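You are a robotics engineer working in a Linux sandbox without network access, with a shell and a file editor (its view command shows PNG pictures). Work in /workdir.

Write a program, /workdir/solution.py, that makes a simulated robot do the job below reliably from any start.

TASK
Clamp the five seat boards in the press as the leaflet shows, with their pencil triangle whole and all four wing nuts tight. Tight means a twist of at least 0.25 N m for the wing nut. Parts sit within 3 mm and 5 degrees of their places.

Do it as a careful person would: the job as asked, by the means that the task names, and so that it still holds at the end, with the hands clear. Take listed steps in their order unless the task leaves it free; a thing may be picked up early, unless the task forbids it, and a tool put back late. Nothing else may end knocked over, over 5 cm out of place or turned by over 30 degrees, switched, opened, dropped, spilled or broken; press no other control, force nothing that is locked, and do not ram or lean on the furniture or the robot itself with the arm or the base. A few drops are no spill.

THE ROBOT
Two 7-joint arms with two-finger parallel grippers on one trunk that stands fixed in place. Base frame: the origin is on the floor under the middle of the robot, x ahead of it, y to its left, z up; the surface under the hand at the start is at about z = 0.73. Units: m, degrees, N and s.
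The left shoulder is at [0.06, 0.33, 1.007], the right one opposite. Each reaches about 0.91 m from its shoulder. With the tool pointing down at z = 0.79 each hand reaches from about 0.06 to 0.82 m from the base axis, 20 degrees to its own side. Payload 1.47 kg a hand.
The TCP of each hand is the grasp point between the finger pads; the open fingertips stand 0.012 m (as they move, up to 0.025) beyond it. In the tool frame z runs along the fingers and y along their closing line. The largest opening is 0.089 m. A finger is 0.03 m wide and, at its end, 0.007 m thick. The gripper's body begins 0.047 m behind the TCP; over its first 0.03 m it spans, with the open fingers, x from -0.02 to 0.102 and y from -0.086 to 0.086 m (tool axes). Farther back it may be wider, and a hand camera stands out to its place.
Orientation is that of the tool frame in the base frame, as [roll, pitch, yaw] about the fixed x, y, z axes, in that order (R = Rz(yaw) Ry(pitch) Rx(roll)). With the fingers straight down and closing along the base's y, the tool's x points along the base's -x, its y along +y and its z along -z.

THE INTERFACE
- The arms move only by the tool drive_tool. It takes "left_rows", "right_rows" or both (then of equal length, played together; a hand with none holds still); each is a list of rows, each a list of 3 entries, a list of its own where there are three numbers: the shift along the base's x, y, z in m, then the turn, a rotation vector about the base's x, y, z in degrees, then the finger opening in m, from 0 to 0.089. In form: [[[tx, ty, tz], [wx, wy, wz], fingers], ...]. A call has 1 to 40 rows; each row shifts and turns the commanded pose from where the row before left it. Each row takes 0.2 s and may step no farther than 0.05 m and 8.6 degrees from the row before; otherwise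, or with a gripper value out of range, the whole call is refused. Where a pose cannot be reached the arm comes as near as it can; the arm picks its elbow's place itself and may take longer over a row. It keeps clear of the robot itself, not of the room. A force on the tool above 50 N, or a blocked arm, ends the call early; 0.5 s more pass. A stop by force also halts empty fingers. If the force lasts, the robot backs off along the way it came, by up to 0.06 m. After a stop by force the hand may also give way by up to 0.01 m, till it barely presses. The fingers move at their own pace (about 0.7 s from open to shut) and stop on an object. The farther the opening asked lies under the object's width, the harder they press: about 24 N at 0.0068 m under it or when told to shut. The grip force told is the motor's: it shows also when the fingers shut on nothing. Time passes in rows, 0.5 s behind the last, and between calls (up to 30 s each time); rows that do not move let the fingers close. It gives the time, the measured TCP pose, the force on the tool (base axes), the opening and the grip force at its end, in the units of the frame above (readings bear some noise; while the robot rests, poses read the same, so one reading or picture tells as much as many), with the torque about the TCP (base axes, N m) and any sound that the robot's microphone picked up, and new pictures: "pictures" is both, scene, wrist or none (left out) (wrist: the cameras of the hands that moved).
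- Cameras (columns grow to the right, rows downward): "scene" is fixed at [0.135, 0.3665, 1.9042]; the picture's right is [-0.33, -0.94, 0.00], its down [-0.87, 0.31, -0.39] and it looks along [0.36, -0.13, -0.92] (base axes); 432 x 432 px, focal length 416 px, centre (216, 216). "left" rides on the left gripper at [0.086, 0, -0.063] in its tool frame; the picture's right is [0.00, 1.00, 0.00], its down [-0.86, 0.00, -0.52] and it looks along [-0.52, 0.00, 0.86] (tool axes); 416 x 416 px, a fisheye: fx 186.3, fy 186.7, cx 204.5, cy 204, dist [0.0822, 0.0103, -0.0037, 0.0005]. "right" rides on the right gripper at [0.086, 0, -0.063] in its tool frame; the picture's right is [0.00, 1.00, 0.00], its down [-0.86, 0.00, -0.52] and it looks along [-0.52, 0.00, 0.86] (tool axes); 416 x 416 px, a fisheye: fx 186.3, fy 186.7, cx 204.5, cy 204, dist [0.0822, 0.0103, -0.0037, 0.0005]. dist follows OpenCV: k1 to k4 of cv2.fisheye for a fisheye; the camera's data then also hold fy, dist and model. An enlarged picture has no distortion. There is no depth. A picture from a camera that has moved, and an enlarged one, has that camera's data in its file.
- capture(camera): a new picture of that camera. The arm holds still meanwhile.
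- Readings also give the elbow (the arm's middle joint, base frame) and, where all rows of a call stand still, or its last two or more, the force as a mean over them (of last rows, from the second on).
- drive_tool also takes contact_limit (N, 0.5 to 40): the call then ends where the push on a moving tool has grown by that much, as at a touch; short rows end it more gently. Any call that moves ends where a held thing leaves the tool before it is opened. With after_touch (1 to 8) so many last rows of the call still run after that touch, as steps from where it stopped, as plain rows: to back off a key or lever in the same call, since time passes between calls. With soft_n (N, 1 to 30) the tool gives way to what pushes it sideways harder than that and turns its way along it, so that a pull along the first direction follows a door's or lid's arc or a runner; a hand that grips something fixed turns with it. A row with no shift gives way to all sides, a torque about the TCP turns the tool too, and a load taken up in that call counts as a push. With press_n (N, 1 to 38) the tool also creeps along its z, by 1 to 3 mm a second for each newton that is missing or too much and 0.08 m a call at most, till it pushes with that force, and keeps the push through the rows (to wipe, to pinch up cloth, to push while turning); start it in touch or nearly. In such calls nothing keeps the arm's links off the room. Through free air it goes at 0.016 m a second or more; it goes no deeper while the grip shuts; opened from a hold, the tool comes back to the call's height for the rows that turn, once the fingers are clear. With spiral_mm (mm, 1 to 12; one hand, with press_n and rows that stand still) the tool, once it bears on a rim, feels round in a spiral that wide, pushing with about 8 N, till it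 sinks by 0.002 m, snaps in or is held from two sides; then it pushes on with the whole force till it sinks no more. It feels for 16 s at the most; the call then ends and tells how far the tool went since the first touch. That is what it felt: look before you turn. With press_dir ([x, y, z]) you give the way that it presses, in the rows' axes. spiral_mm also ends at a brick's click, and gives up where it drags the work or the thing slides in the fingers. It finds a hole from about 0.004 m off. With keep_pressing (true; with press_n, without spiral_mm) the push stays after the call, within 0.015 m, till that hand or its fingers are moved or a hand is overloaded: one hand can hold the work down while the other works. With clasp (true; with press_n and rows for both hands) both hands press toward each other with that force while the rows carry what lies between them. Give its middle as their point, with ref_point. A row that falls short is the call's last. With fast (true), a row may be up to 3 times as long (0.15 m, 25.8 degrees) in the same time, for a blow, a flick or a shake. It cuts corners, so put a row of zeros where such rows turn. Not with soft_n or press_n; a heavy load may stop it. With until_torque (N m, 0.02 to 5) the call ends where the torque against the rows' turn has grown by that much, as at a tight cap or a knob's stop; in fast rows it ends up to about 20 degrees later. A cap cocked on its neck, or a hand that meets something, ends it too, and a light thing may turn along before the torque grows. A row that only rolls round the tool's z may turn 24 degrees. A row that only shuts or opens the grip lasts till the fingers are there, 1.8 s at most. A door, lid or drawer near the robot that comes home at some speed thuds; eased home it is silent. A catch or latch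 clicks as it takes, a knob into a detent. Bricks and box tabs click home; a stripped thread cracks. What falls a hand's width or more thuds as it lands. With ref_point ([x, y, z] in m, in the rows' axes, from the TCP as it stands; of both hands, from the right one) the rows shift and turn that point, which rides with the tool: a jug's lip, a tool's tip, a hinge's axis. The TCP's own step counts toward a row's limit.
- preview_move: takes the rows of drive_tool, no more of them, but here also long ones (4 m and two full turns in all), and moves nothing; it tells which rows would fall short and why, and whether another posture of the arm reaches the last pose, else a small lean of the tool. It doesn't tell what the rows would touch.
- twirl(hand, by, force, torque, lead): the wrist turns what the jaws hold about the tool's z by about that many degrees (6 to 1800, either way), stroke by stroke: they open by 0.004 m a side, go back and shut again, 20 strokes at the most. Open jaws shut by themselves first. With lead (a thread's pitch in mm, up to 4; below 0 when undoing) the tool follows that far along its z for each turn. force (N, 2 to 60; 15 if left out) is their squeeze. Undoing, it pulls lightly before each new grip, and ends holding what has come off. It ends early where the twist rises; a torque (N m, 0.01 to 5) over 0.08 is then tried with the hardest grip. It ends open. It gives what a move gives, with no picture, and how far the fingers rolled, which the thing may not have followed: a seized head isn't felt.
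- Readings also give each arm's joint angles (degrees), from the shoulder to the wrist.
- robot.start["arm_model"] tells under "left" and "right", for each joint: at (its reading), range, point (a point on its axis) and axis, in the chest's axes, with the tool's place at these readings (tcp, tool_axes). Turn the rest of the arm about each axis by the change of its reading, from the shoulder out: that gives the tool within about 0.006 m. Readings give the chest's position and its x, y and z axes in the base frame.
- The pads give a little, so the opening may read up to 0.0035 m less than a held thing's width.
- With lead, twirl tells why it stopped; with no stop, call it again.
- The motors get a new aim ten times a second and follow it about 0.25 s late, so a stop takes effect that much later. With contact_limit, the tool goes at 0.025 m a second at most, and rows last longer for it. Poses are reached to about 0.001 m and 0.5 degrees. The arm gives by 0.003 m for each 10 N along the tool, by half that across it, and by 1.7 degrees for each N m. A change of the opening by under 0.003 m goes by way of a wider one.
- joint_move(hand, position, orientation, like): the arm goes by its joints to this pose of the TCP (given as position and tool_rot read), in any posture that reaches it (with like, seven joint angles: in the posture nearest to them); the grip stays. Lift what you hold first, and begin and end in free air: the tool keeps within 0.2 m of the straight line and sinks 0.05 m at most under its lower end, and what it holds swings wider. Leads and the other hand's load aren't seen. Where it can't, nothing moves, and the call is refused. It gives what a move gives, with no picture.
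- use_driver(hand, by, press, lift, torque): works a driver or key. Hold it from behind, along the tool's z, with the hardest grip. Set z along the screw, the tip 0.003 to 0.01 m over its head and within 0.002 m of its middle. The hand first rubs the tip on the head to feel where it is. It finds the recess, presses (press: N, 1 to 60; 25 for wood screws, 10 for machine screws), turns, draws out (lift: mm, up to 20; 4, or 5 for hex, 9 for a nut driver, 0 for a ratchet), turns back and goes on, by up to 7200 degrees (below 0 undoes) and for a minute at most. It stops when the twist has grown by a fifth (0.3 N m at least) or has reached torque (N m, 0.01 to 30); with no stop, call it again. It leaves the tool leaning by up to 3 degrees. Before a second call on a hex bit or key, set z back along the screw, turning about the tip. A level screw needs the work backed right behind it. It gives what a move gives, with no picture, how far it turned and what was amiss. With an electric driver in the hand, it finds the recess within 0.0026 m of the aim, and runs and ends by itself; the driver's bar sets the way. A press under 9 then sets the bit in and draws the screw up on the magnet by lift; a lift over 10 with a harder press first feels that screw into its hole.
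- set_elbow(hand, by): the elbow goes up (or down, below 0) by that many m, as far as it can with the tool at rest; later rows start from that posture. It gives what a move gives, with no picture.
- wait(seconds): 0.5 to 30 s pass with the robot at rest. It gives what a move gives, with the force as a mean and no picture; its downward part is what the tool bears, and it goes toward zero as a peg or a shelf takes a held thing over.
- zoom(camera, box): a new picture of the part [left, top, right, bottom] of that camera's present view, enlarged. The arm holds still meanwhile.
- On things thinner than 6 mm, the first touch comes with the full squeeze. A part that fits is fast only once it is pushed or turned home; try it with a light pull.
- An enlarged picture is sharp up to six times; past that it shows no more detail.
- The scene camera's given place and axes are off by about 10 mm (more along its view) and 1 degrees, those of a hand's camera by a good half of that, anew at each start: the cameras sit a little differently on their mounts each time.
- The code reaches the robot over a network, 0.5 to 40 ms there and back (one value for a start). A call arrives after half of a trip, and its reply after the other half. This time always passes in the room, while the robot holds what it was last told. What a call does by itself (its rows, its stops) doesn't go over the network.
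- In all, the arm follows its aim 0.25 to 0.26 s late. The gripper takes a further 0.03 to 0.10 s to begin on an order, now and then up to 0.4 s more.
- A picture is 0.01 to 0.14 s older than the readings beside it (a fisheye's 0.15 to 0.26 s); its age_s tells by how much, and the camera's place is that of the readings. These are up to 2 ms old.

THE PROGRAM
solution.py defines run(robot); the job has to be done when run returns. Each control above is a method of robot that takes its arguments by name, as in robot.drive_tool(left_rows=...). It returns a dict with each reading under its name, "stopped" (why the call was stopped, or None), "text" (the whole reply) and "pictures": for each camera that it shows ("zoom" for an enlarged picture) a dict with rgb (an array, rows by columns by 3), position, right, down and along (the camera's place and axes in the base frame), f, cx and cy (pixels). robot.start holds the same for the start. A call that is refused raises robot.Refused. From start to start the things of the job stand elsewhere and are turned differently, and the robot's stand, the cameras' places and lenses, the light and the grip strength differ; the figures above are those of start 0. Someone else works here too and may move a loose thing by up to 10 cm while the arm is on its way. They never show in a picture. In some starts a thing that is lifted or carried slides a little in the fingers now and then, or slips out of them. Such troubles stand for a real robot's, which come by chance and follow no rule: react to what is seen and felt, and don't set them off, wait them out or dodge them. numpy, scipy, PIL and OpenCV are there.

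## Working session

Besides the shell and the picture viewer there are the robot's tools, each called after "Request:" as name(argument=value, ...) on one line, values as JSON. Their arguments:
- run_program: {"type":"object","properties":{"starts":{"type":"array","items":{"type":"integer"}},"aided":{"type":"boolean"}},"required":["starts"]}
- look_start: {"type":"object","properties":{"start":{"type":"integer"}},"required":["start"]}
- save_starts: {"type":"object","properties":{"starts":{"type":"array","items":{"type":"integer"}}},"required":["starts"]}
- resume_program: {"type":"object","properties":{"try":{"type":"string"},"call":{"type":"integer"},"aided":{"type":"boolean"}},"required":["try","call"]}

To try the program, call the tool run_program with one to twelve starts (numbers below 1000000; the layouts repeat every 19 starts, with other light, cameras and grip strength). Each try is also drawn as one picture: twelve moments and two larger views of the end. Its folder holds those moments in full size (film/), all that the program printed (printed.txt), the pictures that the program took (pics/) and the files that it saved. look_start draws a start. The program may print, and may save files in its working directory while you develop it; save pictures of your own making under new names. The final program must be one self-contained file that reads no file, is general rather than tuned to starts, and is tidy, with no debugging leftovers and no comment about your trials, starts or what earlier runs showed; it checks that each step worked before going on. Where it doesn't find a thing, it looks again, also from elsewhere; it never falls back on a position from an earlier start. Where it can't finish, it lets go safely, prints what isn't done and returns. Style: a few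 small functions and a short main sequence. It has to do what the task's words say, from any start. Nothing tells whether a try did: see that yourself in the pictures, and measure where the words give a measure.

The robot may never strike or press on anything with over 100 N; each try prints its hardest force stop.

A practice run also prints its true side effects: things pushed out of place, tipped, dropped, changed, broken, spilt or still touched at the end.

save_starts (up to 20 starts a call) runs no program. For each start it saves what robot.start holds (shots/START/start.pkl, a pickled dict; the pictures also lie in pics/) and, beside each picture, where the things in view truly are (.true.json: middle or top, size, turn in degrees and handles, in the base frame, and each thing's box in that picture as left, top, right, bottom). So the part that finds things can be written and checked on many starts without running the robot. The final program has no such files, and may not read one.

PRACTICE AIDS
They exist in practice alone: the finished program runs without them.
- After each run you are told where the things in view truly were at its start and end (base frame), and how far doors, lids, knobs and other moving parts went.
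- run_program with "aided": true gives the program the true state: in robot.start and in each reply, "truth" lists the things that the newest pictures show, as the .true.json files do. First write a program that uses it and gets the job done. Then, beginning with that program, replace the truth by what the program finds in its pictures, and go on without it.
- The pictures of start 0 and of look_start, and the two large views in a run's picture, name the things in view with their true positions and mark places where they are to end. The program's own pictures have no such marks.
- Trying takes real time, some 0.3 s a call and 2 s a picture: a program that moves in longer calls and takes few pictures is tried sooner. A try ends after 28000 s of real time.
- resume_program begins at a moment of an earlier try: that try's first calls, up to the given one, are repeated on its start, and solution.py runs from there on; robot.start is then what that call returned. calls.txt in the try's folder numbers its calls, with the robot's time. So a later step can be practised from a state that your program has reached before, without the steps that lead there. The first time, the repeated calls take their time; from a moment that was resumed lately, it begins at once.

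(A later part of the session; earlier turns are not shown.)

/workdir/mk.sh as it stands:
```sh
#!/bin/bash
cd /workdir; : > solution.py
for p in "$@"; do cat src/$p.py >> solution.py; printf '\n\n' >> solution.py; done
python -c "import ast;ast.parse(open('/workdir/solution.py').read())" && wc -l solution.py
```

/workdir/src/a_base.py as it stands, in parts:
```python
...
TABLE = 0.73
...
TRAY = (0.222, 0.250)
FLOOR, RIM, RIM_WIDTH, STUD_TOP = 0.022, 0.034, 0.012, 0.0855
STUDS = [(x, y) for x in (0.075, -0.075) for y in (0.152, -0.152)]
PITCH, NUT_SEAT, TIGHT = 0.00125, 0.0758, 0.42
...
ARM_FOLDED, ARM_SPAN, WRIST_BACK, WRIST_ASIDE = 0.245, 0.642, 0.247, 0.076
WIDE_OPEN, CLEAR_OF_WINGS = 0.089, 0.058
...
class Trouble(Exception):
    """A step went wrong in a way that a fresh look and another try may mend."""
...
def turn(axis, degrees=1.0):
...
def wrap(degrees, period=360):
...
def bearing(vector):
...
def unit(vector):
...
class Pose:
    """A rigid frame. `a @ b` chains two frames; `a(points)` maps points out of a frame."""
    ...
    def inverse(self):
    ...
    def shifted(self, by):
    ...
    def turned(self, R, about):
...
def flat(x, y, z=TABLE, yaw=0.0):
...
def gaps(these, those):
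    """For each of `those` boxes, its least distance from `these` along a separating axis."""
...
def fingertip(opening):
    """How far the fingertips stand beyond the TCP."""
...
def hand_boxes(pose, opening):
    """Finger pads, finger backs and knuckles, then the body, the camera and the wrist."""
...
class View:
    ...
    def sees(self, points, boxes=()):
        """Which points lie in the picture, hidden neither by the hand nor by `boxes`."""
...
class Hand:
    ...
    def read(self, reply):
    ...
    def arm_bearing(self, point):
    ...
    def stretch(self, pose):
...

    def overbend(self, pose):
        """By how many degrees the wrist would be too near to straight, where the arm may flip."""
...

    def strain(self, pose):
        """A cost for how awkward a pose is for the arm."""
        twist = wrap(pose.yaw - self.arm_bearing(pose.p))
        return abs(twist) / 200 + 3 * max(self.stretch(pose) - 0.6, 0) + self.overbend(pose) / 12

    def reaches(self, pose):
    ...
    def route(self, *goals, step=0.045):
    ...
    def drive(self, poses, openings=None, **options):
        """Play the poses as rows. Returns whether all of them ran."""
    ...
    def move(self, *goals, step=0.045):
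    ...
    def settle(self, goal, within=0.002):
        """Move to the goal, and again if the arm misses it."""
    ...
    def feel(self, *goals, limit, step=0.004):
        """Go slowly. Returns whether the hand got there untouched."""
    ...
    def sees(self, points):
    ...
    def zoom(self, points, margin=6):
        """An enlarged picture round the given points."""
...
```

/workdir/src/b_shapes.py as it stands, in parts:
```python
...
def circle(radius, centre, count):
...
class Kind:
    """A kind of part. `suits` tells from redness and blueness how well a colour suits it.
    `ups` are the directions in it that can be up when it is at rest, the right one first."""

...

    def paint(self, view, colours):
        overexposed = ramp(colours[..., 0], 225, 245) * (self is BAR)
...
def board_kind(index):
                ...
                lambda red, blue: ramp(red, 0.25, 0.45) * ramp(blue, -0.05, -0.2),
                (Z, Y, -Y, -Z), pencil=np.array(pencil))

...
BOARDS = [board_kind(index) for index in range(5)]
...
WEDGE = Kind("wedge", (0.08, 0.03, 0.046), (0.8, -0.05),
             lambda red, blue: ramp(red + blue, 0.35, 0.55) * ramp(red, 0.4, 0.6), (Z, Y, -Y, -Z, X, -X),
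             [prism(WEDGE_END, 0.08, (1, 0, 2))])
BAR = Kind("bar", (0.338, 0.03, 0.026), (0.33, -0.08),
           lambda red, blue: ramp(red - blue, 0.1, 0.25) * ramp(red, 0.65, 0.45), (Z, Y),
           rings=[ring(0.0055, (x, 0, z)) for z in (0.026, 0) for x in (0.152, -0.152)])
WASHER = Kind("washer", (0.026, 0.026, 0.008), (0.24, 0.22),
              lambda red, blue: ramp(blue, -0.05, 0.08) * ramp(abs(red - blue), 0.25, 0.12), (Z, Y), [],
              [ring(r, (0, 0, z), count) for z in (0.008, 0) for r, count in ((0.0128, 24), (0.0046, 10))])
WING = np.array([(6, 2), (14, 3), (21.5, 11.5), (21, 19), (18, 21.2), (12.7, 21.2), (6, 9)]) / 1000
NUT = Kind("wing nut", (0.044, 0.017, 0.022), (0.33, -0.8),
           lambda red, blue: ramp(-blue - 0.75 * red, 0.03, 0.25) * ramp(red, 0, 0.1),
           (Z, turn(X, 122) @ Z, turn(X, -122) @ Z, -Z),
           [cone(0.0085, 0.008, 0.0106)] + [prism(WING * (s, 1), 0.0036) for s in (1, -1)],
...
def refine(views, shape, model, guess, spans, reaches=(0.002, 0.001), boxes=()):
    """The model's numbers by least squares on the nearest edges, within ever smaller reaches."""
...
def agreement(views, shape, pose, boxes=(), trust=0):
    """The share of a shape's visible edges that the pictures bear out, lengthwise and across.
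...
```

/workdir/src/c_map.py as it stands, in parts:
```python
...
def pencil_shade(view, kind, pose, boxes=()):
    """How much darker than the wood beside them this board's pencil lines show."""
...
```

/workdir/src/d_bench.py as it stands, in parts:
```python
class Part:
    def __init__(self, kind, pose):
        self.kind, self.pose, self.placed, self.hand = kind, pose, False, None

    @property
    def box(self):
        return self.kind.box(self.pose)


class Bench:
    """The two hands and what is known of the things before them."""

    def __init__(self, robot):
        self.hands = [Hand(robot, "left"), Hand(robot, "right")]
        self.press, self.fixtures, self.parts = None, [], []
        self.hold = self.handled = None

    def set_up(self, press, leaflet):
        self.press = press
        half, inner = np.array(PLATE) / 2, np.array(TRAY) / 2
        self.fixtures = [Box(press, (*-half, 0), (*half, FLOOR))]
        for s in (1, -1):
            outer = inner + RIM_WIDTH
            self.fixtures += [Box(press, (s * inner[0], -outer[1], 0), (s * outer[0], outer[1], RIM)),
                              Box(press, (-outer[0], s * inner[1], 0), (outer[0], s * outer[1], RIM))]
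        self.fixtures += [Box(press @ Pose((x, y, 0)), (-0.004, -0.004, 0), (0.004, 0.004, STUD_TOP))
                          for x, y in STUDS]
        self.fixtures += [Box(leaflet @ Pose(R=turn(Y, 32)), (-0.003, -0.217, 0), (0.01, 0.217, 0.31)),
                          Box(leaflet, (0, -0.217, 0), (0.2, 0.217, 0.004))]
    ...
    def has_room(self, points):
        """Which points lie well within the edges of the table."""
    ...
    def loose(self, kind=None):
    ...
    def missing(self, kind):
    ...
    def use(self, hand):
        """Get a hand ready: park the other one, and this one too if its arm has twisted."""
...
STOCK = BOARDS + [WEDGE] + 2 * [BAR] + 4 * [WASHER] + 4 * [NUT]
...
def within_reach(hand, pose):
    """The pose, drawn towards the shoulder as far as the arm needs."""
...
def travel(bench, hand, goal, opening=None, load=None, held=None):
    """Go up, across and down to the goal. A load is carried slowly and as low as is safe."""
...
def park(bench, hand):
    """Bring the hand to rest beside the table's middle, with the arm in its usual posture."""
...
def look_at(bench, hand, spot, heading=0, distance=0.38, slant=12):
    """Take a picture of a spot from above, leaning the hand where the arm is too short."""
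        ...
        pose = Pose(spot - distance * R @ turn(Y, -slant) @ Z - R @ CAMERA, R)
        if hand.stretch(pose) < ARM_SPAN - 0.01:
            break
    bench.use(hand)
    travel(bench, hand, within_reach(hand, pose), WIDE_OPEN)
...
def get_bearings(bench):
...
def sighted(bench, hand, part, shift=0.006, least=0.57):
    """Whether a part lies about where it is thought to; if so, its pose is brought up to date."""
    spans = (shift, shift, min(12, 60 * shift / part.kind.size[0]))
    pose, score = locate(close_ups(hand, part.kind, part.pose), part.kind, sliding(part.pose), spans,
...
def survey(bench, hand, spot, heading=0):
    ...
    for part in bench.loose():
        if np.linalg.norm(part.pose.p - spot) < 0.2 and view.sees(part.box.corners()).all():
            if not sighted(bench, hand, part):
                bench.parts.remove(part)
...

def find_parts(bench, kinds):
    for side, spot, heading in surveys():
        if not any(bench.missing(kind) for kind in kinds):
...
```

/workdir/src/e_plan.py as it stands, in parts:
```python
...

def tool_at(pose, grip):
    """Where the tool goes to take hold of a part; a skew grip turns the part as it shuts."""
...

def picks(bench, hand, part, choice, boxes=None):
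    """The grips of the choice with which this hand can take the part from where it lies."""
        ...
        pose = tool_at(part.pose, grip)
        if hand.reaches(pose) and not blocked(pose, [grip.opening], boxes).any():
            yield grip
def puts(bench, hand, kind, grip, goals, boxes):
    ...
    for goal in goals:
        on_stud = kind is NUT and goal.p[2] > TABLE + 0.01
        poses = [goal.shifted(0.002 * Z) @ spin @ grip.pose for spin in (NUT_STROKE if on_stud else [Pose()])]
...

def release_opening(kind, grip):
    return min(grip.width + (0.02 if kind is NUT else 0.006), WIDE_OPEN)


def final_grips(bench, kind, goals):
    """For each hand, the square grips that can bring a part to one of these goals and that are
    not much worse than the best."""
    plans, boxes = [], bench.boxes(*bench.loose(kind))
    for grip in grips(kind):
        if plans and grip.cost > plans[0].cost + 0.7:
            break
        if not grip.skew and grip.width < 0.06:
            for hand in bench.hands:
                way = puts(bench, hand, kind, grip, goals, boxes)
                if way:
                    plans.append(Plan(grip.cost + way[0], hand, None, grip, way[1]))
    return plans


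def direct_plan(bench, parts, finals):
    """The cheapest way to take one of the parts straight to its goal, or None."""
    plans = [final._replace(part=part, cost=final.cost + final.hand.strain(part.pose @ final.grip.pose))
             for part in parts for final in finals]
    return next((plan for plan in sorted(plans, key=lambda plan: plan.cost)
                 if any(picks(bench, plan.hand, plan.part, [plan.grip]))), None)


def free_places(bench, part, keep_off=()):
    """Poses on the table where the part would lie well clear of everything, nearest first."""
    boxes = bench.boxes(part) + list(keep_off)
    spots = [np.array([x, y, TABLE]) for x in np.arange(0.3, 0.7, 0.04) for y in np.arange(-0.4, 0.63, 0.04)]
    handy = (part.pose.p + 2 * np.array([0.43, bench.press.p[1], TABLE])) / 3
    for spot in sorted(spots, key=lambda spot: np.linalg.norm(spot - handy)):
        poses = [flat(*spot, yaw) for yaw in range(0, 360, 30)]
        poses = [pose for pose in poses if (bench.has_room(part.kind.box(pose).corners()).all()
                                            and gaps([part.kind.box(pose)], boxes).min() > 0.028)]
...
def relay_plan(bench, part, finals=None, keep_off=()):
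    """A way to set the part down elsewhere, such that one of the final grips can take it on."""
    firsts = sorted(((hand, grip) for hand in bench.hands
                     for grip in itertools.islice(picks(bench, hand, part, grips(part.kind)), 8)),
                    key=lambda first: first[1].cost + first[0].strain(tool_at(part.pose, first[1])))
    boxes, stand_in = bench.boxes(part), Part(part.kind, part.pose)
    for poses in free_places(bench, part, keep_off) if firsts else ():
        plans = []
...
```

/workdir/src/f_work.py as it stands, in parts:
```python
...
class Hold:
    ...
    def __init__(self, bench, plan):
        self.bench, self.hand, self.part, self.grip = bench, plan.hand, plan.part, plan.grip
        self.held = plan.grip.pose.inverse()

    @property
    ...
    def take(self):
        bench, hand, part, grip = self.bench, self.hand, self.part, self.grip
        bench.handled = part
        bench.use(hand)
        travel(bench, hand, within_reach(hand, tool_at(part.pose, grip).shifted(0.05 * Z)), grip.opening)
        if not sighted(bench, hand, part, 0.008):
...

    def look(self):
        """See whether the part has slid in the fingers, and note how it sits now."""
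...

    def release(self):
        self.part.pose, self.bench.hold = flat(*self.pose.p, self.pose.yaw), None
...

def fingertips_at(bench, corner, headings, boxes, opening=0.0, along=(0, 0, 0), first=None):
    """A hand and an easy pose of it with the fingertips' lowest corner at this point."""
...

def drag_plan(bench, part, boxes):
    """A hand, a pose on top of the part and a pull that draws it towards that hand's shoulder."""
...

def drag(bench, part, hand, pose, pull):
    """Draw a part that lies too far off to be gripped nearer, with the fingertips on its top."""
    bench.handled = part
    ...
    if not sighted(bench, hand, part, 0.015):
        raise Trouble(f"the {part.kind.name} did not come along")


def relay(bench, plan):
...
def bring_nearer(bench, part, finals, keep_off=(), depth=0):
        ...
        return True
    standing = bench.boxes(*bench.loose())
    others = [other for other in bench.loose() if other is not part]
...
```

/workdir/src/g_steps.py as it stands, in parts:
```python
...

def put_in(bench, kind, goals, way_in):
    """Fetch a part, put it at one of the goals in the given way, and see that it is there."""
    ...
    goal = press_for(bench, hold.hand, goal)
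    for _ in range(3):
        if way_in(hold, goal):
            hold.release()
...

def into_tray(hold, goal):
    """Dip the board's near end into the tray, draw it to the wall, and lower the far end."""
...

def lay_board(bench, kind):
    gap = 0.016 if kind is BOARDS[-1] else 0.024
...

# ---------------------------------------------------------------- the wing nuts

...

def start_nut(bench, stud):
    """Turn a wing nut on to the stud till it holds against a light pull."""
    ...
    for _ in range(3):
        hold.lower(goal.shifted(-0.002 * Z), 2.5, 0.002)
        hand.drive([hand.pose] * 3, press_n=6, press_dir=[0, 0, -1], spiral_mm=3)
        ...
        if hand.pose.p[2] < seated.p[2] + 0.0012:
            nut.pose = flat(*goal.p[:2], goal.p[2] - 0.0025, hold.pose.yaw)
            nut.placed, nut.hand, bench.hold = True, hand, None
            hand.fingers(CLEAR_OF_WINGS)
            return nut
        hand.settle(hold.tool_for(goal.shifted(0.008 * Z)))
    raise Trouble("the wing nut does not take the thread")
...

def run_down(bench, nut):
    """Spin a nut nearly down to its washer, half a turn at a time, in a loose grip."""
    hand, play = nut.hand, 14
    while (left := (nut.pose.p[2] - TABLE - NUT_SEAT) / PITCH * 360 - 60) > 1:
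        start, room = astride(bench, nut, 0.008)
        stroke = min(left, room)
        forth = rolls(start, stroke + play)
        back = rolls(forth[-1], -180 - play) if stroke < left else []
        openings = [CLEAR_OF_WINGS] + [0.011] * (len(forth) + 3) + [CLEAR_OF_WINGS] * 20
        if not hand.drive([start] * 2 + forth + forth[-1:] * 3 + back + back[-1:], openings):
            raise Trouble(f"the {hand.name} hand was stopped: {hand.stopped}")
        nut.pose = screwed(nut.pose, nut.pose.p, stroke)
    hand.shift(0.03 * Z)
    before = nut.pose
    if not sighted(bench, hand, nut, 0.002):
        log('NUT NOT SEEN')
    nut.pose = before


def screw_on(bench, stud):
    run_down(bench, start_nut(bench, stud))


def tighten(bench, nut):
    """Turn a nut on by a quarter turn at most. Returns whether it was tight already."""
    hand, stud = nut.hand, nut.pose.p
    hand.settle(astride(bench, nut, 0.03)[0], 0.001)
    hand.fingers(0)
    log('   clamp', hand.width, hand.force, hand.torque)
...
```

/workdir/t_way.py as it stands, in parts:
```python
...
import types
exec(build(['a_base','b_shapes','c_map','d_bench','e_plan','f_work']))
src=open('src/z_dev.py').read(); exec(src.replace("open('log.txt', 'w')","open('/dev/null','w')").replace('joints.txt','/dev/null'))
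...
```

```bash
cd /workdir && cp -r src src_bak1 && python - <<'E'
def sub(f,a,b,n=1):
    s=open(f'src/{f}.py').read(); assert s.count(a)>=1,(f,a); open(f'src/{f}.py','w').write(s.replace(a,b) if n==0 else s.replace(a,b,n))
def cut(f,a,b,new=''):
    s=open(f'src/{f}.py').read(); i=s.index(a); j=s.index(b,i) if b else len(s); open(f'src/{f}.py','w').write(s[:i]+new+s[j:])
# ---- base
sub('a_base','''        twist = wrap(pose.yaw - self.arm_bearing(pose.p))
        return abs(twist) / 200 + 3''','''        return self.twist(pose) / 200 + 3''')
sub('a_base','''        twist = wrap(pose.yaw - self.arm_bearing(pose.p))
        return abs(twist) < 150 and ARM_FOLDED < self.stretch(pose) < ARM_SPAN
''','''        return self.twist(pose) < 150 and ARM_FOLDED < self.stretch(pose) < ARM_SPAN
''')
sub('a_base','''    def overbend(self, pose):''','''    def twist(self, pose):
        """How far the arm's last joint is from its middle at this pose of the tool."""
        return np.abs(bearing((pose.p - self.shoulder) @ pose.R))

    def overbend(self, pose):''')
# ---- kinds
sub('b_shapes','(Z, Y, -Y, -Z), pencil','(Z, X, -X, Y, -Y, -Z), pencil')
sub('b_shapes','(Z, Y, -Y, -Z, X, -X),','(Z, X, -X, Y, -Z),')
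sub('b_shapes','0.45), (Z, Y),','0.45), (Z, X, -X, Y),')
sub('b_shapes','(Z, turn(X, 122) @ Z, turn(X, -122) @ Z, -Z),','[turn(X, tilt) @ Z for tilt in (0, 28, 122, -122, 180)],')
sub('b_shapes','''    `ups` are the directions in it that can be up when it is at rest, the right one first."""''','''    `ups` are the directions in it that may be up when it is set down; the earlier, the better."""''')
sub('b_shapes','''    def paint(self, view, colours):''','''    def twins(self):
        """The turns that leave the part looking the same, its pencil lines apart."""
        flips = (0,) if self in (WEDGE, NUT) else (0, 180)
        return [Pose().turned(turn(Z, spin) @ turn(X, flip), self.middle)
                for flip in flips for spin in range(0, 360, 5 if self is WASHER else 180)]

    def paint(self, view, colours):''')
# ---- bench
cut('d_bench','class Part:','class Bench:','''class Part:
    def __init__(self, kind, pose):
        self.kind, self.pose, self.placed, self.hand = kind, pose, False, None

    @property
    def box(self):
        return self.kind.box(self.pose)

    @property
    def middle(self):
        return self.pose(self.kind.middle)

    @property
    def rest(self):
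        """The number of its kind's rest that the part is nearest to."""
        return int(np.argmax([rest.R[2] @ self.pose.R[2] for rest in self.kind.rests]))

    def lies_at(self, poses, within=0.0027):
        corners = self.box.corners()
        return any(np.linalg.norm(pose(self.kind.middle) - self.middle) < within
                   and np.linalg.norm(self.kind.box(pose).corners() - corners, axis=1).max() < 2 * within
                   for pose in poses)

    def lies_on_table(self):
        return self.lies_at([flat(*self.pose.p[:2], TABLE, self.pose.yaw)], 0.0022)


''')
sub('d_bench','''    """The two hands and what is known of the things before them."""''','''    """The two hands and what is known of the things before them. `handled` is the part whose
    place is in doubt if something goes wrong, and `goals` are the poses meant for it."""''')
sub('d_bench','''        self.hold = self.handled = None
''','''        self.hold, self.handled, self.goals = None, None, []
''')
sub('d_bench','''        if hand.stretch(pose) < ARM_SPAN - 0.01:
            break
    bench.use(hand)''','''        if hand.stretch(pose) < ARM_SPAN - 0.01 and not blocked(pose, [WIDE_OPEN], bench.boxes(), 0.012).any():
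            break
    bench.use(hand)''')
sub('d_bench','''    spans = (shift, shift, min(12, 60 * shift / part.kind.size[0]))''','''    round_ = part.kind is WASHER and not part.rest
    spans = (shift, shift, 0.01 if round_ else min(12, 60 * shift / part.kind.size[0]))''')
sub('d_bench','''        if np.linalg.norm(part.pose.p - spot) < 0.2 and view.sees(part.box.corners()).all():
            if not sighted(bench, hand, part):''','''        if np.linalg.norm(part.pose.p - spot) < 0.2 and view.sees(part.box.corners()).all():
            if part.lies_on_table() and not sighted(bench, hand, part):''')
# ---- planning
cut('e_plan','def tool_at','def picks','''def turning_grips(part, rest):
    """Grips from any side that suit a part both as it lies and as it is to rest, cheapest first."""
    kind, found = part.kind, []
    middle, ends = WING_TIP if kind is NUT else kind.middle, max(kind.size[0] / 2 - 0.022, 0)
    for axis, width in zip(np.eye(3), kind.size[:1] if kind is NUT else kind.size):
        if width > 0.082 or abs(part.pose.R[2] @ axis) > 0.65 or abs(rest.R[2] @ axis) > 0.1:
            continue
        fingers = np.vstack([box.corners() for box in hand_boxes(Pose(), width)[:4]])
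        shifts = {0} if axis[0] else set(np.linspace(-ends, ends, 7))
        for y, angle in itertools.product((axis, -axis), range(0, 360, 5)):
            z = turn(y, angle) @ np.roll(axis, 1)
            R = np.array([np.cross(y, z), y, z]).T
            pitches = np.array([bearing((pose.R @ R)[2, ::-2] * (-1, 1)) for pose in (part.pose, rest)])
            if pitches.min() < -36 or pitches.max() > 68:
                continue
            for shift, slack in itertools.product(shifts, (0.018, 0.009)):
                for depth, aside in PAD_SPOTS:
                    pose = Pose(middle + shift * X + R @ (aside, 0, depth - fingertip(width)), R)
                    if ((part.pose @ pose)(fingers)[:, 2].min() > TABLE + 0.001
                            and (rest @ pose)(fingers)[:, 2].min() > 0.001
                            and gaps(hand_boxes(pose, width)[6:], [kind.box(Pose())])[0] > 0.006):
                        cost = (pitches ** 2).sum() / 5000 + 0.002 / depth + abs(shift) / 0.3 + 0.003 / slack
                        found.append(Grip(cost, pose, width, min(width + slack, WIDE_OPEN), 0))
                        break
    return sorted(found, key=lambda grip: grip.cost)


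PAD_SPOTS = sorted(itertools.product((0.003, 0.005, 0.008, 0.012), (0, 0.005, -0.005, 0.009, -0.009, 0.012, -0.012)),
                   key=lambda spot: -min(spot[0], 0.0155 - abs(spot[1])))


def grips_as_it_lies(part):
    return turning_grips(part, part.kind.rests[part.rest]) if part.rest else grips(part.kind)


def tool_at(pose, grip):
    """Where the tool goes to take hold of a part; a skew grip turns the part as it shuts."""
    return (pose @ Pose(R=turn(Z, grip.skew)) if grip.skew else pose) @ grip.pose


def blocked(pose, openings, boxes, margin=0.0025):
    """Which of the boxes the hand would come too near to; the table counts as the last one."""
    hand = [box for opening in openings for box in hand_boxes(pose, opening)]
    lowest = np.array([box.corners()[:, 2].min() for box in hand[:10]]) - TABLE
    return np.append(gaps(hand, boxes) < margin if boxes else [], min(lowest.min(), lowest[6:].min() - 0.005) < margin)


''')
sub('e_plan','''not blocked(pose, [grip.opening], boxes).any():''','''not blocked(pose.shifted(0.002 * Z), [grip.width, grip.opening], boxes).any():''')
sub('e_plan','goal.p[2] > TABLE + 0.01','goal.p[2] > TABLE + 0.06')
cut('e_plan','def release_opening','def direct_plan','''def release_opening(kind, grip):
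    return min(max(grip.width, kind.size[1] * (kind is NUT)) + 0.006, WIDE_OPEN)


def square_grips(kind):
    return [grip for grip in grips(kind) if not grip.skew and grip.width < 0.06]


def final_plans(bench, parts, goals, choice, leeway=0.7):
    """For each hand, the grips of the choice that can bring one of the parts to one of the goals
    and that are not much worse than the best."""
    plans, boxes = [], bench.boxes(*parts)
    for grip in choice:
        if plans and grip.cost > plans[0].cost + leeway:
            break
        for hand in bench.hands:
            way = puts(bench, hand, parts[0].kind, grip, goals, boxes)
            if way:
                plans.append(Plan(grip.cost + way[0], hand, None, grip, way[1]))
    return plans


def turning_plans(bench, part):
    """The ways to set a part down in a better rest; a small one may drop the last bit."""
    drops = (0, 0.003, 0.006, 0.01) if part.kind.size[0] < 0.05 else (0,)
    for rest, drop in itertools.product(part.kind.rests[:part.rest], drops):
        rest = rest.shifted(drop * Z)
        choice = turning_grips(part, rest)
        if choice:
            places = itertools.islice(free_places(bench, part, rest), 0, 40, 8)
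            return final_plans(bench, [part], sum(places, []), choice, 0)
    return []


''')
sub('e_plan','''def free_places(bench, part, keep_off=()):
    """Poses on the table where the part would lie well clear of everything, nearest first."""''','''def free_places(bench, part, rest, keep_off=()):
    """Poses on the table where the part would rest well clear of everything, nearest first."""''')
sub('e_plan','poses = [flat(*spot, yaw) for yaw','poses = [flat(*spot, yaw) @ rest for yaw')
sub('e_plan','''    firsts = sorted(((hand, grip) for hand in bench.hands
                     for grip in itertools.islice(picks(bench, hand, part, grips(part.kind)), 8)),''','''    choice = grips_as_it_lies(part)
    firsts = sorted(((hand, grip) for hand in bench.hands
                     for grip in itertools.islice(picks(bench, hand, part, choice), 8)),''')
sub('e_plan','free_places(bench, part, keep_off) if','free_places(bench, part, part.kind.rests[part.rest], keep_off) if')
sub('b_shapes','''NUT = Kind(''','''WING_TIP = np.array([0, 0, 0.014])
NUT = Kind(''')
# ---- work
cut('f_work','        travel(bench, hand, within_reach(hand, tool_at(part.pose, grip).shifted(0.05 * Z)), grip.opening)','    def look(self)','''        across = tool_at(part.pose, grip).R[:, 1]
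        up = unit(Z - across[2] * across)
        travel(bench, hand, within_reach(hand, tool_at(part.pose, grip).shifted(0.05 * up)), grip.opening)
        if not sighted(bench, hand, part, 0.008):
            raise Trouble(f"the {part.kind.name} is not where it was")
        goal = tool_at(part.pose, grip)
        hand.settle(goal.shifted(0.02 * up))
        if not hand.feel(goal, limit=4) and hand.pose.p[2] > goal.p[2] + 0.003:
            raise Trouble(f"something is in the way of the {part.kind.name}")
        before = part.pose
        if not sighted(bench, hand, part, 0.004, 0.45) or np.linalg.norm(part.pose.p - before.p) > 0.004:
            raise Trouble(f"the {part.kind.name} has moved")
        if not hand.stopped and np.linalg.norm(tool_at(part.pose, grip).p - hand.pose.p) > 0.0015:
            hand.settle(tool_at(part.pose, grip), 0.0015)
        hand.fingers(0)
        self.check()
        across = hand.pose.R[:, 1]
        squared = Rotation.align_vectors(across, part.pose.R @ grip.pose.R[:, 1])[0].as_matrix()
        part.pose = part.pose.turned(squared, part.middle)
        part.pose = part.pose.shifted(across * ((hand.pose.p - part.middle) @ across))
        self.held, bench.hold = hand.pose.inverse() @ part.pose, self

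''')
cut('f_work','    def release(self)','def fingertips_at','''    def release(self, opening):
        self.part.pose, self.bench.hold = self.pose, None
        self.hand.fingers(opening)
        self.hand.move(within_reach(self.hand, self.hand.pose.shifted(0.03 * Z)))


def set_down(hold, goal):
    bench, part = hold.bench, hold.part
    hold.bring(goal.shifted(0.008 * Z))
    if hold.lower(goal, 3) > 0.008:
        raise Trouble(f"something lies under the {part.kind.name}")
    hold.release(hold.grip.opening)
    part.pose = goal.shifted((part.pose.p - goal.p) * (1, 1, 0))
    if part.lies_on_table() or part.kind.size[0] > 0.05:
        if not sighted(bench, hold.hand, part):
            raise Trouble(f"the {part.kind.name} does not lie as it was set down")
        bench.handled = None


''')
cut('f_work','def drag_plan','def drag(','''def drag_plan(bench, part, pull, boxes):
    """A hand and a pose on top of the part from which it can draw the part by this pull."""
    half = part.kind.size / 2
    room, top = np.maximum(half - 0.012, 0) * (0.5, 1, 0), np.abs(part.pose.R[2]) @ half * Z
    for step, spin in itertools.product(np.arange(0, 0.06, 0.006), (0, 45, -45, 90, -90)):
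        spot = part.middle + top + part.pose.R @ np.clip(step * unit(pull) @ part.pose.R, -room, room)
        way = fingertips_at(bench, spot, lambda hand: [hand.arm_bearing(spot) + spin], boxes, 0.0, pull)
        if way:
            return *way, pull
    return None


''')
sub('f_work','''    """Draw a part that lies too far off to be gripped nearer, with the fingertips on its top."""''','''    """Draw a part along, with the fingertips on its top."""''')
sub('f_work','''did not come along")
''','''did not come along")
    bench.handled = None
''')
cut('f_work','    standing = bench.boxes(*bench.loose())',None,'''    standing, choice = bench.boxes(*bench.loose()), grips_as_it_lies(part)
    others = [other for other in bench.loose() if other is not part]
    needed = [box for hand in bench.hands
              for grip in itertools.islice(picks(bench, hand, part, choice, standing), 1)
              for box in hand_boxes(tool_at(part.pose, grip), grip.opening)]
    inward = min((hand.shoulder - part.pose.p for hand in bench.hands), key=np.linalg.norm) * (1, 1, 0)
    pull = 0.05 * unit(inward)
    way = not needed and can_slide(part, pull, standing) and drag_plan(bench, part, pull, standing)
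    if way:
        needed = [box for s in (0, 0.5, 1) for box in hand_boxes(way[1].shifted(s * pull), 0.0)
                  + [part.kind.box(part.pose.shifted(1.4 * s * pull))]]
    blockers = [other for other in others if needed and gaps(needed, [other.box])[0] < 0.005]
    if way and not blockers:
        drag(bench, part, *way)
        return True
    return (depth < 3 and any(bring_nearer(bench, other, None, [*keep_off, *needed], depth + 1) for other in blockers)
            or not depth and loosen(bench, part))


def can_slide(part, pull, boxes):
    """Whether nothing stands in the way of a part that slides by this pull."""
    way = [part.kind.box(part.pose.shifted(s * pull + 0.003 * Z)) for s in np.linspace(0.2, 1, 5)]
    return gaps(way, boxes).min() > -0.002


def loosen(bench, part):
    """Draw a part that is hemmed in to where it can be gripped. Returns whether there was a way."""
    boxes, choice = bench.boxes(part), grips_as_it_lies(part)
    for length, angle in itertools.product((0.02, 0.04, 0.07), range(0, 360, 30)):
        pull = length * turn(Z, angle) @ bench.press.R[:, 0]
        moved = Part(part.kind, part.pose.shifted(0.8 * pull))
        if (can_slide(part, pull, boxes) and bench.has_room(moved.box.corners()).all()
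                and any(any(picks(bench, hand, moved, choice, boxes)) for hand in bench.hands)):
            way = drag_plan(bench, part, pull, boxes)
            if way:
                drag(bench, part, *way)
                return True
    return False


def fetch(bench, parts, goals):
    """Get one of the parts into a hand that can bring it to one of the goals."""
    finals = final_plans(bench, parts, goals, square_grips(parts[0].kind))
    for _ in range(8):
        plan = direct_plan(bench, parts, finals)
        if plan:
            log('TAKE', desc(plan), show(plan.goal))
            hold = Hold(bench, plan)
            hold.take()
            return hold, plan.goal
        nearest = sorted(parts, key=lambda part: min(np.linalg.norm(part.pose.p - hand.shoulder)
                                                     for hand in bench.hands))
        if not any(bring_nearer(bench, part, finals) for part in nearest):
            break
    raise Trouble(f"no {parts[0].kind.name} is within reach")
''')
sub('f_work','''    bench.handled = part
    bench.use(hand)
    travel(bench, hand, within_reach(hand, pose.shifted(0.04 * Z)), 0.0)''','''    log('DRAG', part.kind.name, show(part.pose), mm(pull), np.degrees(np.arccos(-pose.R[2, 2])).round())
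    bench.handled = part
    bench.use(hand)
    travel(bench, hand, within_reach(hand, pose.shifted(0.04 * Z)), 0.0)''')
# ---- steps
cut('g_steps','def put_in','def into_tray','''def part_at(bench, kind, goals):
    """The part of this kind that has been put at one of the goals, or has fallen there, or None."""
    bench.goals = goals
    return next((part for part in bench.parts if part.kind is kind and (
        part.lies_at(goals) or part.placed and np.linalg.norm(part.pose.p - goals[0].p) < 0.06)), None)


def put_in(bench, kind, goals, way_in):
    """Fetch a part, put it at one of the goals in the given way, and see that it is there."""
    hold, goal = fetch(bench, at_hand(bench, kind), goals)
    part, goal = hold.part, press_for(bench, hold.hand, goal)
    for _ in range(3):
        if way_in(hold, goal):
            hold.release(release_opening(kind, hold.grip))
            part.pose, part.hand = goal, hold.hand
            if not sighted(bench, hold.hand, part, 0.005, 0.45) or not part.lies_at([goal]):
                raise Trouble(f"the {kind.name} is not seen in its place")
            bench.handled = None
            return part
        hold.check()
    raise Trouble(f"the {kind.name} does not go into its place")


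def lay(bench, kind, places, way_in):
    goals = [bench.press @ place for place in places]
    part = part_at(bench, kind, goals) or put_in(bench, kind, goals, way_in)
    part.placed = True


''')
cut('g_steps','def lay_board','# ---------------------------------------------------------------- the wing','''def lay_board(bench, kind, following):
    """Lay a board into the tray, a little to the right of its home, and push it home."""
    if not any(part.placed and part.kind is following for part in bench.parts):
        home, gap = board_home(bench, kind), 0.016 if following is WEDGE else 0.024
        part = (part_at(bench, kind, [home @ Pose(-y * Y) for y in np.arange(0, 0.2, 0.002)])
                or put_in(bench, kind, [home @ Pose(-gap * Y)], into_tray))
        part.placed = True
        close_gap(bench, part, home)


def close_gap(bench, part, home):
    """Push a board in the tray to the left, against the wall or the board before it."""
    left, edge = home.R[:, 1], part.kind.size[1] / 2
    for _ in range(3):
        gap = -home.inverse()(part.pose.p)[1]
        if gap < 0.0012:
            return
        push = (gap + 0.005) * left
        ways = (fingertips_at(bench, home((0, -gap - edge - 0.021, height)),
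                              lambda hand: [home.yaw - 90 * hand.side], bench.boxes(part), 0, push, part.hand)
                for height in (0.005, RIM - FLOOR + 0.002))
        hand, pose = next(filter(None, ways), (None, None))
        if not hand:
            break
        bench.use(hand)
        travel(bench, hand, pose.shifted(0.02 * Z), 0.0)
        hand.feel(pose, pose.shifted(push + 0.02 * left), limit=6, step=0.003)
        log('   pushed', mm(hand.pose.p - pose.p - push), hand.force)
        part.pose = home.shifted(min((hand.pose.p - pose.p) @ left - gap - 0.006, 0) * left)
        hand.shift(-0.003 * left)
        travel(bench, hand, within_reach(hand, Pose(home((0, -0.06, 0.11)), hand.pose.R)), 0.07)
        if not sighted(bench, hand, part, 0.005, 0.5):
            break
        part.pose = bench.press @ hand.press.inverse() @ part.pose
        log('   gap', mm(home.inverse()(part.pose.p)))
    raise Trouble(f"{part.kind.name} does not slide home")


''')
cut('g_steps','def start_nut','    for _ in range(3):\n        hold.lower(goal.shifted(-0.002','''def start_nut(bench, goals, perched):
    """Turn a wing nut on to the stud till it holds against a light pull."""
    hold, goal = fetch(bench, [perched], [perched.pose]) if perched else fetch(bench, at_hand(bench, NUT), goals)
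    hand, nut = hold.hand, hold.part
    goal = press_for(bench, hand, flat(*goals[0].p, goal.yaw))
    if not perched:
        hold.bring(goal.shifted(0.01 * Z), 0.005)
''')
cut('g_steps','def run_down','def tighten(','''def run_down(bench, nut):
    """Spin a nut nearly down to its washer, half a turn at a time, in a loose grip."""
    hand, play = nut.hand, 14
    while (left := (nut.pose.p[2] - TABLE - NUT_SEAT) / PITCH * 360 - 60) > 1:
        bench.handled = nut
        start, room = astride(bench, nut, 0.008)
        stroke = min(left, room)
        forth = rolls(start, stroke + play)
        back = rolls(forth[-1], -180 - play) if stroke < left else []
        openings = [CLEAR_OF_WINGS] + [0.011] * (len(forth) + 3) + [CLEAR_OF_WINGS] * 20
        nut.pose = screwed(nut.pose, nut.pose.p, stroke)
        if not hand.drive([start] * 2 + forth + forth[-1:] * 3 + back + back[-1:], openings):
            raise Trouble(f"the {hand.name} hand was stopped: {hand.stopped}")
    if bench.handled is nut:
        hand.shift(0.03 * Z)
        reckoned = nut.pose
        if not sighted(bench, hand, nut, 0.002, 0.45):
            raise Trouble("the wing nut is not seen down on its washer")
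        nut.pose, bench.handled = reckoned, None


def screw_on(bench, stud):
    goals = [bench.press @ flat(*stud, STUD_TOP - 0.001, yaw) for yaw in range(0, 360, 10)]
    nut = part_at(bench, NUT, goals)
    run_down(bench, nut if nut and nut.placed else start_nut(bench, goals, nut))


''')
sub('g_steps','''    hand, stud = nut.hand, nut.pose.p
    hand.settle(astride''','''    hand, stud, bench.handled = nut.hand, nut.pose.p, nut
    hand.settle(astride''')
sub('g_steps','''    hand.fingers(CLEAR_OF_WINGS)
    return tight''','''    hand.fingers(CLEAR_OF_WINGS)
    bench.handled = None
    return tight''')
sub('g_steps','goal.p[2] - 0.0025, hold.pose.yaw','goal.p[2] - 0.0015, hold.pose.yaw')
sub('g_steps','hold.lower(goal.shifted(-0.002 * Z), 2.5','hold.lower(goal.shifted(-0.001 * Z), 2.5')
s=open('src/g_steps.py').read()+'''

def assemble(bench):
    """Do the leaflet's steps in their order, passing over those that are done."""
    for kind, following in itertools.pairwise(BOARDS + [WEDGE]):
        lay_board(bench, kind, following)
    lay(bench, WEDGE, [flat(0, (WEDGE.size[1] - TRAY[1]) / 2, FLOOR, yaw) for yaw in (0, 180)], into_gap)
    for x in (0.075, -0.075):
        lay(bench, BAR, [flat(x, 0, FLOOR + 0.02, yaw) for yaw in (90, -90)], over_stud)
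    for stud in STUDS:
        lay(bench, WASHER, [flat(*stud, FLOOR + 0.046, yaw) for yaw in range(0, 360, 10)], over_stud)
    for stud in STUDS:
        screw_on(bench, stud)
    tighten_all(bench)
'''
open('src/g_steps.py','w').write(s)
s=open('src/h_lost.py').read()+'''

def right_way_round(views, kind, pose, boxes):
    """Of the poses in which the part looks the same, the one that its pencil lines bear out,
    or else the one nearest to a good rest."""
    def merit(twin):
        if kind in BOARDS:
            facing = [view for view in views if unit(view.eye - twin.p) @ twin.R[:, 2] > 0.25]
            return max((pencil_shade(view, kind, twin, boxes) for view in facing), default=0.15)
        return max(rest.R[2] @ twin.R[2] - 0.001 * k for k, rest in enumerate(kind.rests))

    return max((pose @ twin for twin in kind.twins()), key=merit)


def hunt(bench, kind, spot, *but):
    """Look at a spot from three sides for a part that may lie anyhow. Returns its pose or None."""
    hand = min(bench.hands, key=lambda hand: abs(np.linalg.norm(hand.shoulder - spot) - 0.5))
    views, boxes, length, fits = [], bench.boxes(*but), kind.size[0], []
    for heading in (-110, 0, 110)[::hand.side]:
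        look_at(bench, hand, spot, heading, 0.24 + 0.35 * length, 25)
        views.append(hand.zoom(circle(0.1 + length / 2, spot, 12)))
    spans = np.r_[[0.005] * 3, np.minimum(0.3 / kind.size[[1, 0, 0]], 15)]
    for pose, support in likely_poses(views, kind, spot, 0.1, boxes):
        model = tumbling(kind, pose)
        pose = model(refine(views, kind.shape, model, np.zeros(6), spans, (0.003, 0.002, 0.0012), boxes))
        fits.append((support, agreement(views, kind.shape, pose, boxes), pose))
    support, score, pose = max(fits, key=lambda fit: fit[0] * fit[1])
    log('HUNT', kind.name, mm(spot), round(support, 2), round(score, 2), show(pose), save_fit('hunt', views, kind, pose, score))
    if support < 0.35 or score < (0.55 if kind is NUT else 0.78):
        return None
    part = Part(kind, right_way_round(views, kind, pose, boxes))
    return flat(*part.pose.p[:2], TABLE, part.pose.yaw) if part.lies_on_table() else part.pose


def find_missing(bench, kind, near):
    """Search the table and the press for a part, from a place outwards."""
    spots = [bench.press((x, y, 0.02)) for x in (-0.28, -0.1, 0.08, 0.24) for y in np.arange(-0.54, 0.55, 0.18)
             if x < 0.2 or abs(y) > 0.3]
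    for k, spot in enumerate(sorted(spots, key=lambda spot: np.linalg.norm(spot - near))):
        if k in (0, 6):
            find_parts(bench, [kind], surveys()[:5] if k == 0 else surveys()[5:])
        if not bench.missing(kind):
            return
        pose = hunt(bench, kind, spot)
        if pose:
            bench.parts.append(Part(kind, pose))


def find_again(bench, part):
    """Bring up to date what is known of a part that may have fallen or been moved."""
    spot = np.r_[part.middle[:2], max(TABLE + 0.02, part.middle[2] * (part.kind.size[0] > 0.1 and part.rest > 0))]
    pose = hunt(bench, part.kind, spot, part)
    bench.handled = None
    if pose is None:
        bench.parts.remove(part)
        find_missing(bench, part.kind, spot)
    elif part.placed and np.linalg.norm((pose.p - part.pose.p)[:2]) < 0.004 and pose.R[2, 2] > 0.95:
        part.pose = flat(*part.pose.p, pose.yaw)
    else:
        part.pose, part.placed = pose, False


# ---------------------------------------------------------------- mending

def let_go(bench):
    """Lay down whatever is held, on a free place if there is a way to one, and lift the hands off."""
    hold, bench.hold = bench.hold, None
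    if hold:
        part, hand = hold.part, hold.hand
        part.pose = hold.pose
        for poses in free_places(bench, part, part.kind.rests[part.rest]) if hold.holds() else ():
            way = puts(bench, hand, part.kind, hold.grip, poses, bench.boxes(part))
            if way:
                bench.hold = hold if hold.tries else None
                hold.tries -= 1
                travel(bench, hand, hold.tool_for(way[1].shifted(0.025 * Z)), None, part, hold.held)
                hand.feel(hand.pose.shifted(-0.04 * Z), limit=3)
                part.pose, bench.hold = hold.pose, None
                break
    for hand in bench.hands:
        if hand.pose.p[2] < TABLE + 0.16 or hand.opening == 0:
            hand.fingers(min(hand.width + 0.008, WIDE_OPEN))
            hand.drive(hand.route(within_reach(hand, hand.pose.shifted(0.05 * Z)), step=0.02))


def put_right(bench, part):
    """Make one move that brings a fallen part nearer to lying upright on the table."""
    finals = turning_plans(bench, part) if part.rest else None
    plan = finals and direct_plan(bench, [part], finals)
    if plan:
        log('TURN', desc(plan), show(plan.goal))
        relay(bench, plan)
    elif not bring_nearer(bench, part, finals):
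        bench.handled = part
        raise Trouble(f"the {part.kind.name} cannot be taken from where it lies")


def tidy_up(bench):
    """Find the part that was last handled, and lay out whatever has fallen."""
    for _ in range(10):
        if bench.handled:
            find_again(bench, bench.handled)
        fallen = [part for part in bench.loose() if not (part.lies_on_table() or part.lies_at(bench.goals))]
        if not fallen:
            return
        put_right(bench, max(fallen, key=lambda part: part.middle[2]))
    raise Trouble("a fallen part does not come to lie upright")


def at_hand(bench, kind):
    """The parts of a kind that lie ready on the table; they are searched for if there are none."""
    if not bench.loose(kind):
        find_missing(bench, kind, bench.press.p)
        tidy_up(bench)
    if not bench.loose(kind):
        raise Trouble(f"no {kind.name} is found")
    return bench.loose(kind)


def recover(bench):
    """Get back to a known state after a trouble."""
    let_go(bench)
    spot = bench.handled.middle if bench.handled else bench.press.p
    tidy_up(bench)
    hand = min(bench.hands, key=lambda hand: abs(np.linalg.norm(hand.shoulder - spot) - 0.5))
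    survey(bench, hand, spot)
    find_parts(bench, STOCK, surveys()[:5])
    placed = [part for part in bench.parts if part.placed]
    if placed and all(part.kind in BOARDS for part in placed):
        last = max(placed, key=lambda part: BOARDS.index(part.kind))
        look_at(bench, bench.hands[0], last.pose.p, 0, 0.3)
        sighted(bench, bench.hands[0], last, 0.015)
'''
open('src/h_lost.py','w').write(s)
sub('d_bench','''def find_parts(bench, kinds):
    for side, spot, heading in surveys():''','''def find_parts(bench, kinds, looks):
    for side, spot, heading in looks:''')
sub('f_work','''        self.held = plan.grip.pose.inverse()
''','''        self.held, self.tries = plan.grip.pose.inverse(), 1
''')
E
cat > src/x_main.py <<'E'
START = int(os.getcwd().split('start')[-1].split('/')[0]) if 'start' in os.getcwd() else 0
RNG = np.random.default_rng(START)
_drive = Hand.drive
def dropping_drive(self, poses, openings=None, **options):
    hold = DEV['bench'].hold
    if hold and not hasattr(hold, 'fate'):
        hold.fate = RNG.random() < DEV.get('rate', {}).get(hold.part.kind.name.split()[0], 0) and DEV.get('budget', 0) > 0
    if hold and hold.fate and self.opening == 0 and len(poses) > 12 and not options:
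        k = max(3, int(RNG.uniform(0.5, 1.0) * len(poses))); hold.fate = False; DEV['budget'] -= 1
        w = self.width + 0.005
        _drive(self, poses[:k + 1], [0] * (k - 1) + [w] * 2)
        _drive(self, [self.pose] * 3, [0] * 3)
        self.stopped = 'the held thing left the tool (forced)'; log('FORCED DROP', show(hold.pose))
        return False
    return _drive(self, poses, openings, **options)
Hand.drive = dropping_drive
_part_at = part_at
def part_at(bench, kind, goals):
    part = _part_at(bench, kind, goals)
    if not part:
        k = sum(p.placed for p in bench.parts); dump(bench, f'step{k}'); log('STEP', k, kind.name)
    return part


def run(robot):
    bench = DEV['bench'] = Bench(Spy(robot))
    if START >= 1000 and START < 2000:
        DEV.update(budget=7, rate=dict(board=0.2, wedge=0.5, bar=0.4, washer=0.3, wing=0.4))
    try:
        get_bearings(bench)
        find_parts(bench, STOCK, surveys())
        for attempt in range(25):
            try:
                if attempt:
                    recover(bench)
                assemble(bench)
                break
            except Trouble as e:
                log('TROUBLE', e, '@', ' '.join(f.name for f in traceback.extract_tb(e.__traceback__)[1:]))
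                dump(bench, f"t{DEV['calls']}")
                print('T', sum(p.placed for p in bench.parts), str(e).replace('the ', '')[-32:], end='; ')
                DEV.setdefault('troubles', []).append(str(e))
                if DEV['troubles'][-5:] == [str(e)] * 5: return
        else:
            return
        dump(bench, 'end')
        for hand in bench.hands: park(bench, hand)
        print('done', DEV['clock'])
    except Exception as e:
        log(traceback.format_exc()); print('ERR', e)
E
cat > m.sh <<'E'
./mk.sh a_base b_shapes c_map d_bench e_plan f_work g_steps h_lost z_dev ${1:-x_main}
E
chmod +x m.sh; ./m.sh; sed -n '/def start_nut/,/def astride/p' src/g_steps.py
```

```text
2052 solution.py
def start_nut(bench, goals, perched):
    """Turn a wing nut on to the stud till it holds against a light pull."""
    hold, goal = fetch(bench, [perched], [perched.pose]) if perched else fetch(bench, at_hand(bench, NUT), goals)
    hand, nut = hold.hand, hold.part
    goal = press_for(bench, hand, flat(*goals[0].p, goal.yaw))
    if not perched:
        hold.bring(goal.shifted(0.01 * Z), 0.005)
    for _ in range(3):
        hold.lower(goal.shifted(-0.001 * Z), 2.5, 0.002)
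        hand.drive([hand.pose] * 3, press_n=6, press_dir=[0, 0, -1], spiral_mm=3)
        log('   spiral', mm(hold.pose.p - goal.p), hand.force, hand.stopped)
        wring(hand, goal.p, 50, 5, press_n=4, press_dir=[0, 0, -1])
        seated = hand.pose
        hand.feel(seated.shifted(0.006 * Z), limit=12, step=0.002)
        log('   pull', mm(hold.pose.p - goal.p), mm(hand.pose.p - seated.p), hand.force)
        hold.check()
        if hand.pose.p[2] < seated.p[2] + 0.0012:
            nut.pose = flat(*goal.p[:2], goal.p[2] - 0.0015, hold.pose.yaw)
            nut.placed, nut.hand, bench.hold = True, hand, None
            hand.fingers(CLEAR_OF_WINGS)
            return nut
        hand.settle(hold.tool_for(goal.shifted(0.008 * Z)))
    raise Trouble("the wing nut does not take the thread")


def astride(bench, nut, spare):
```

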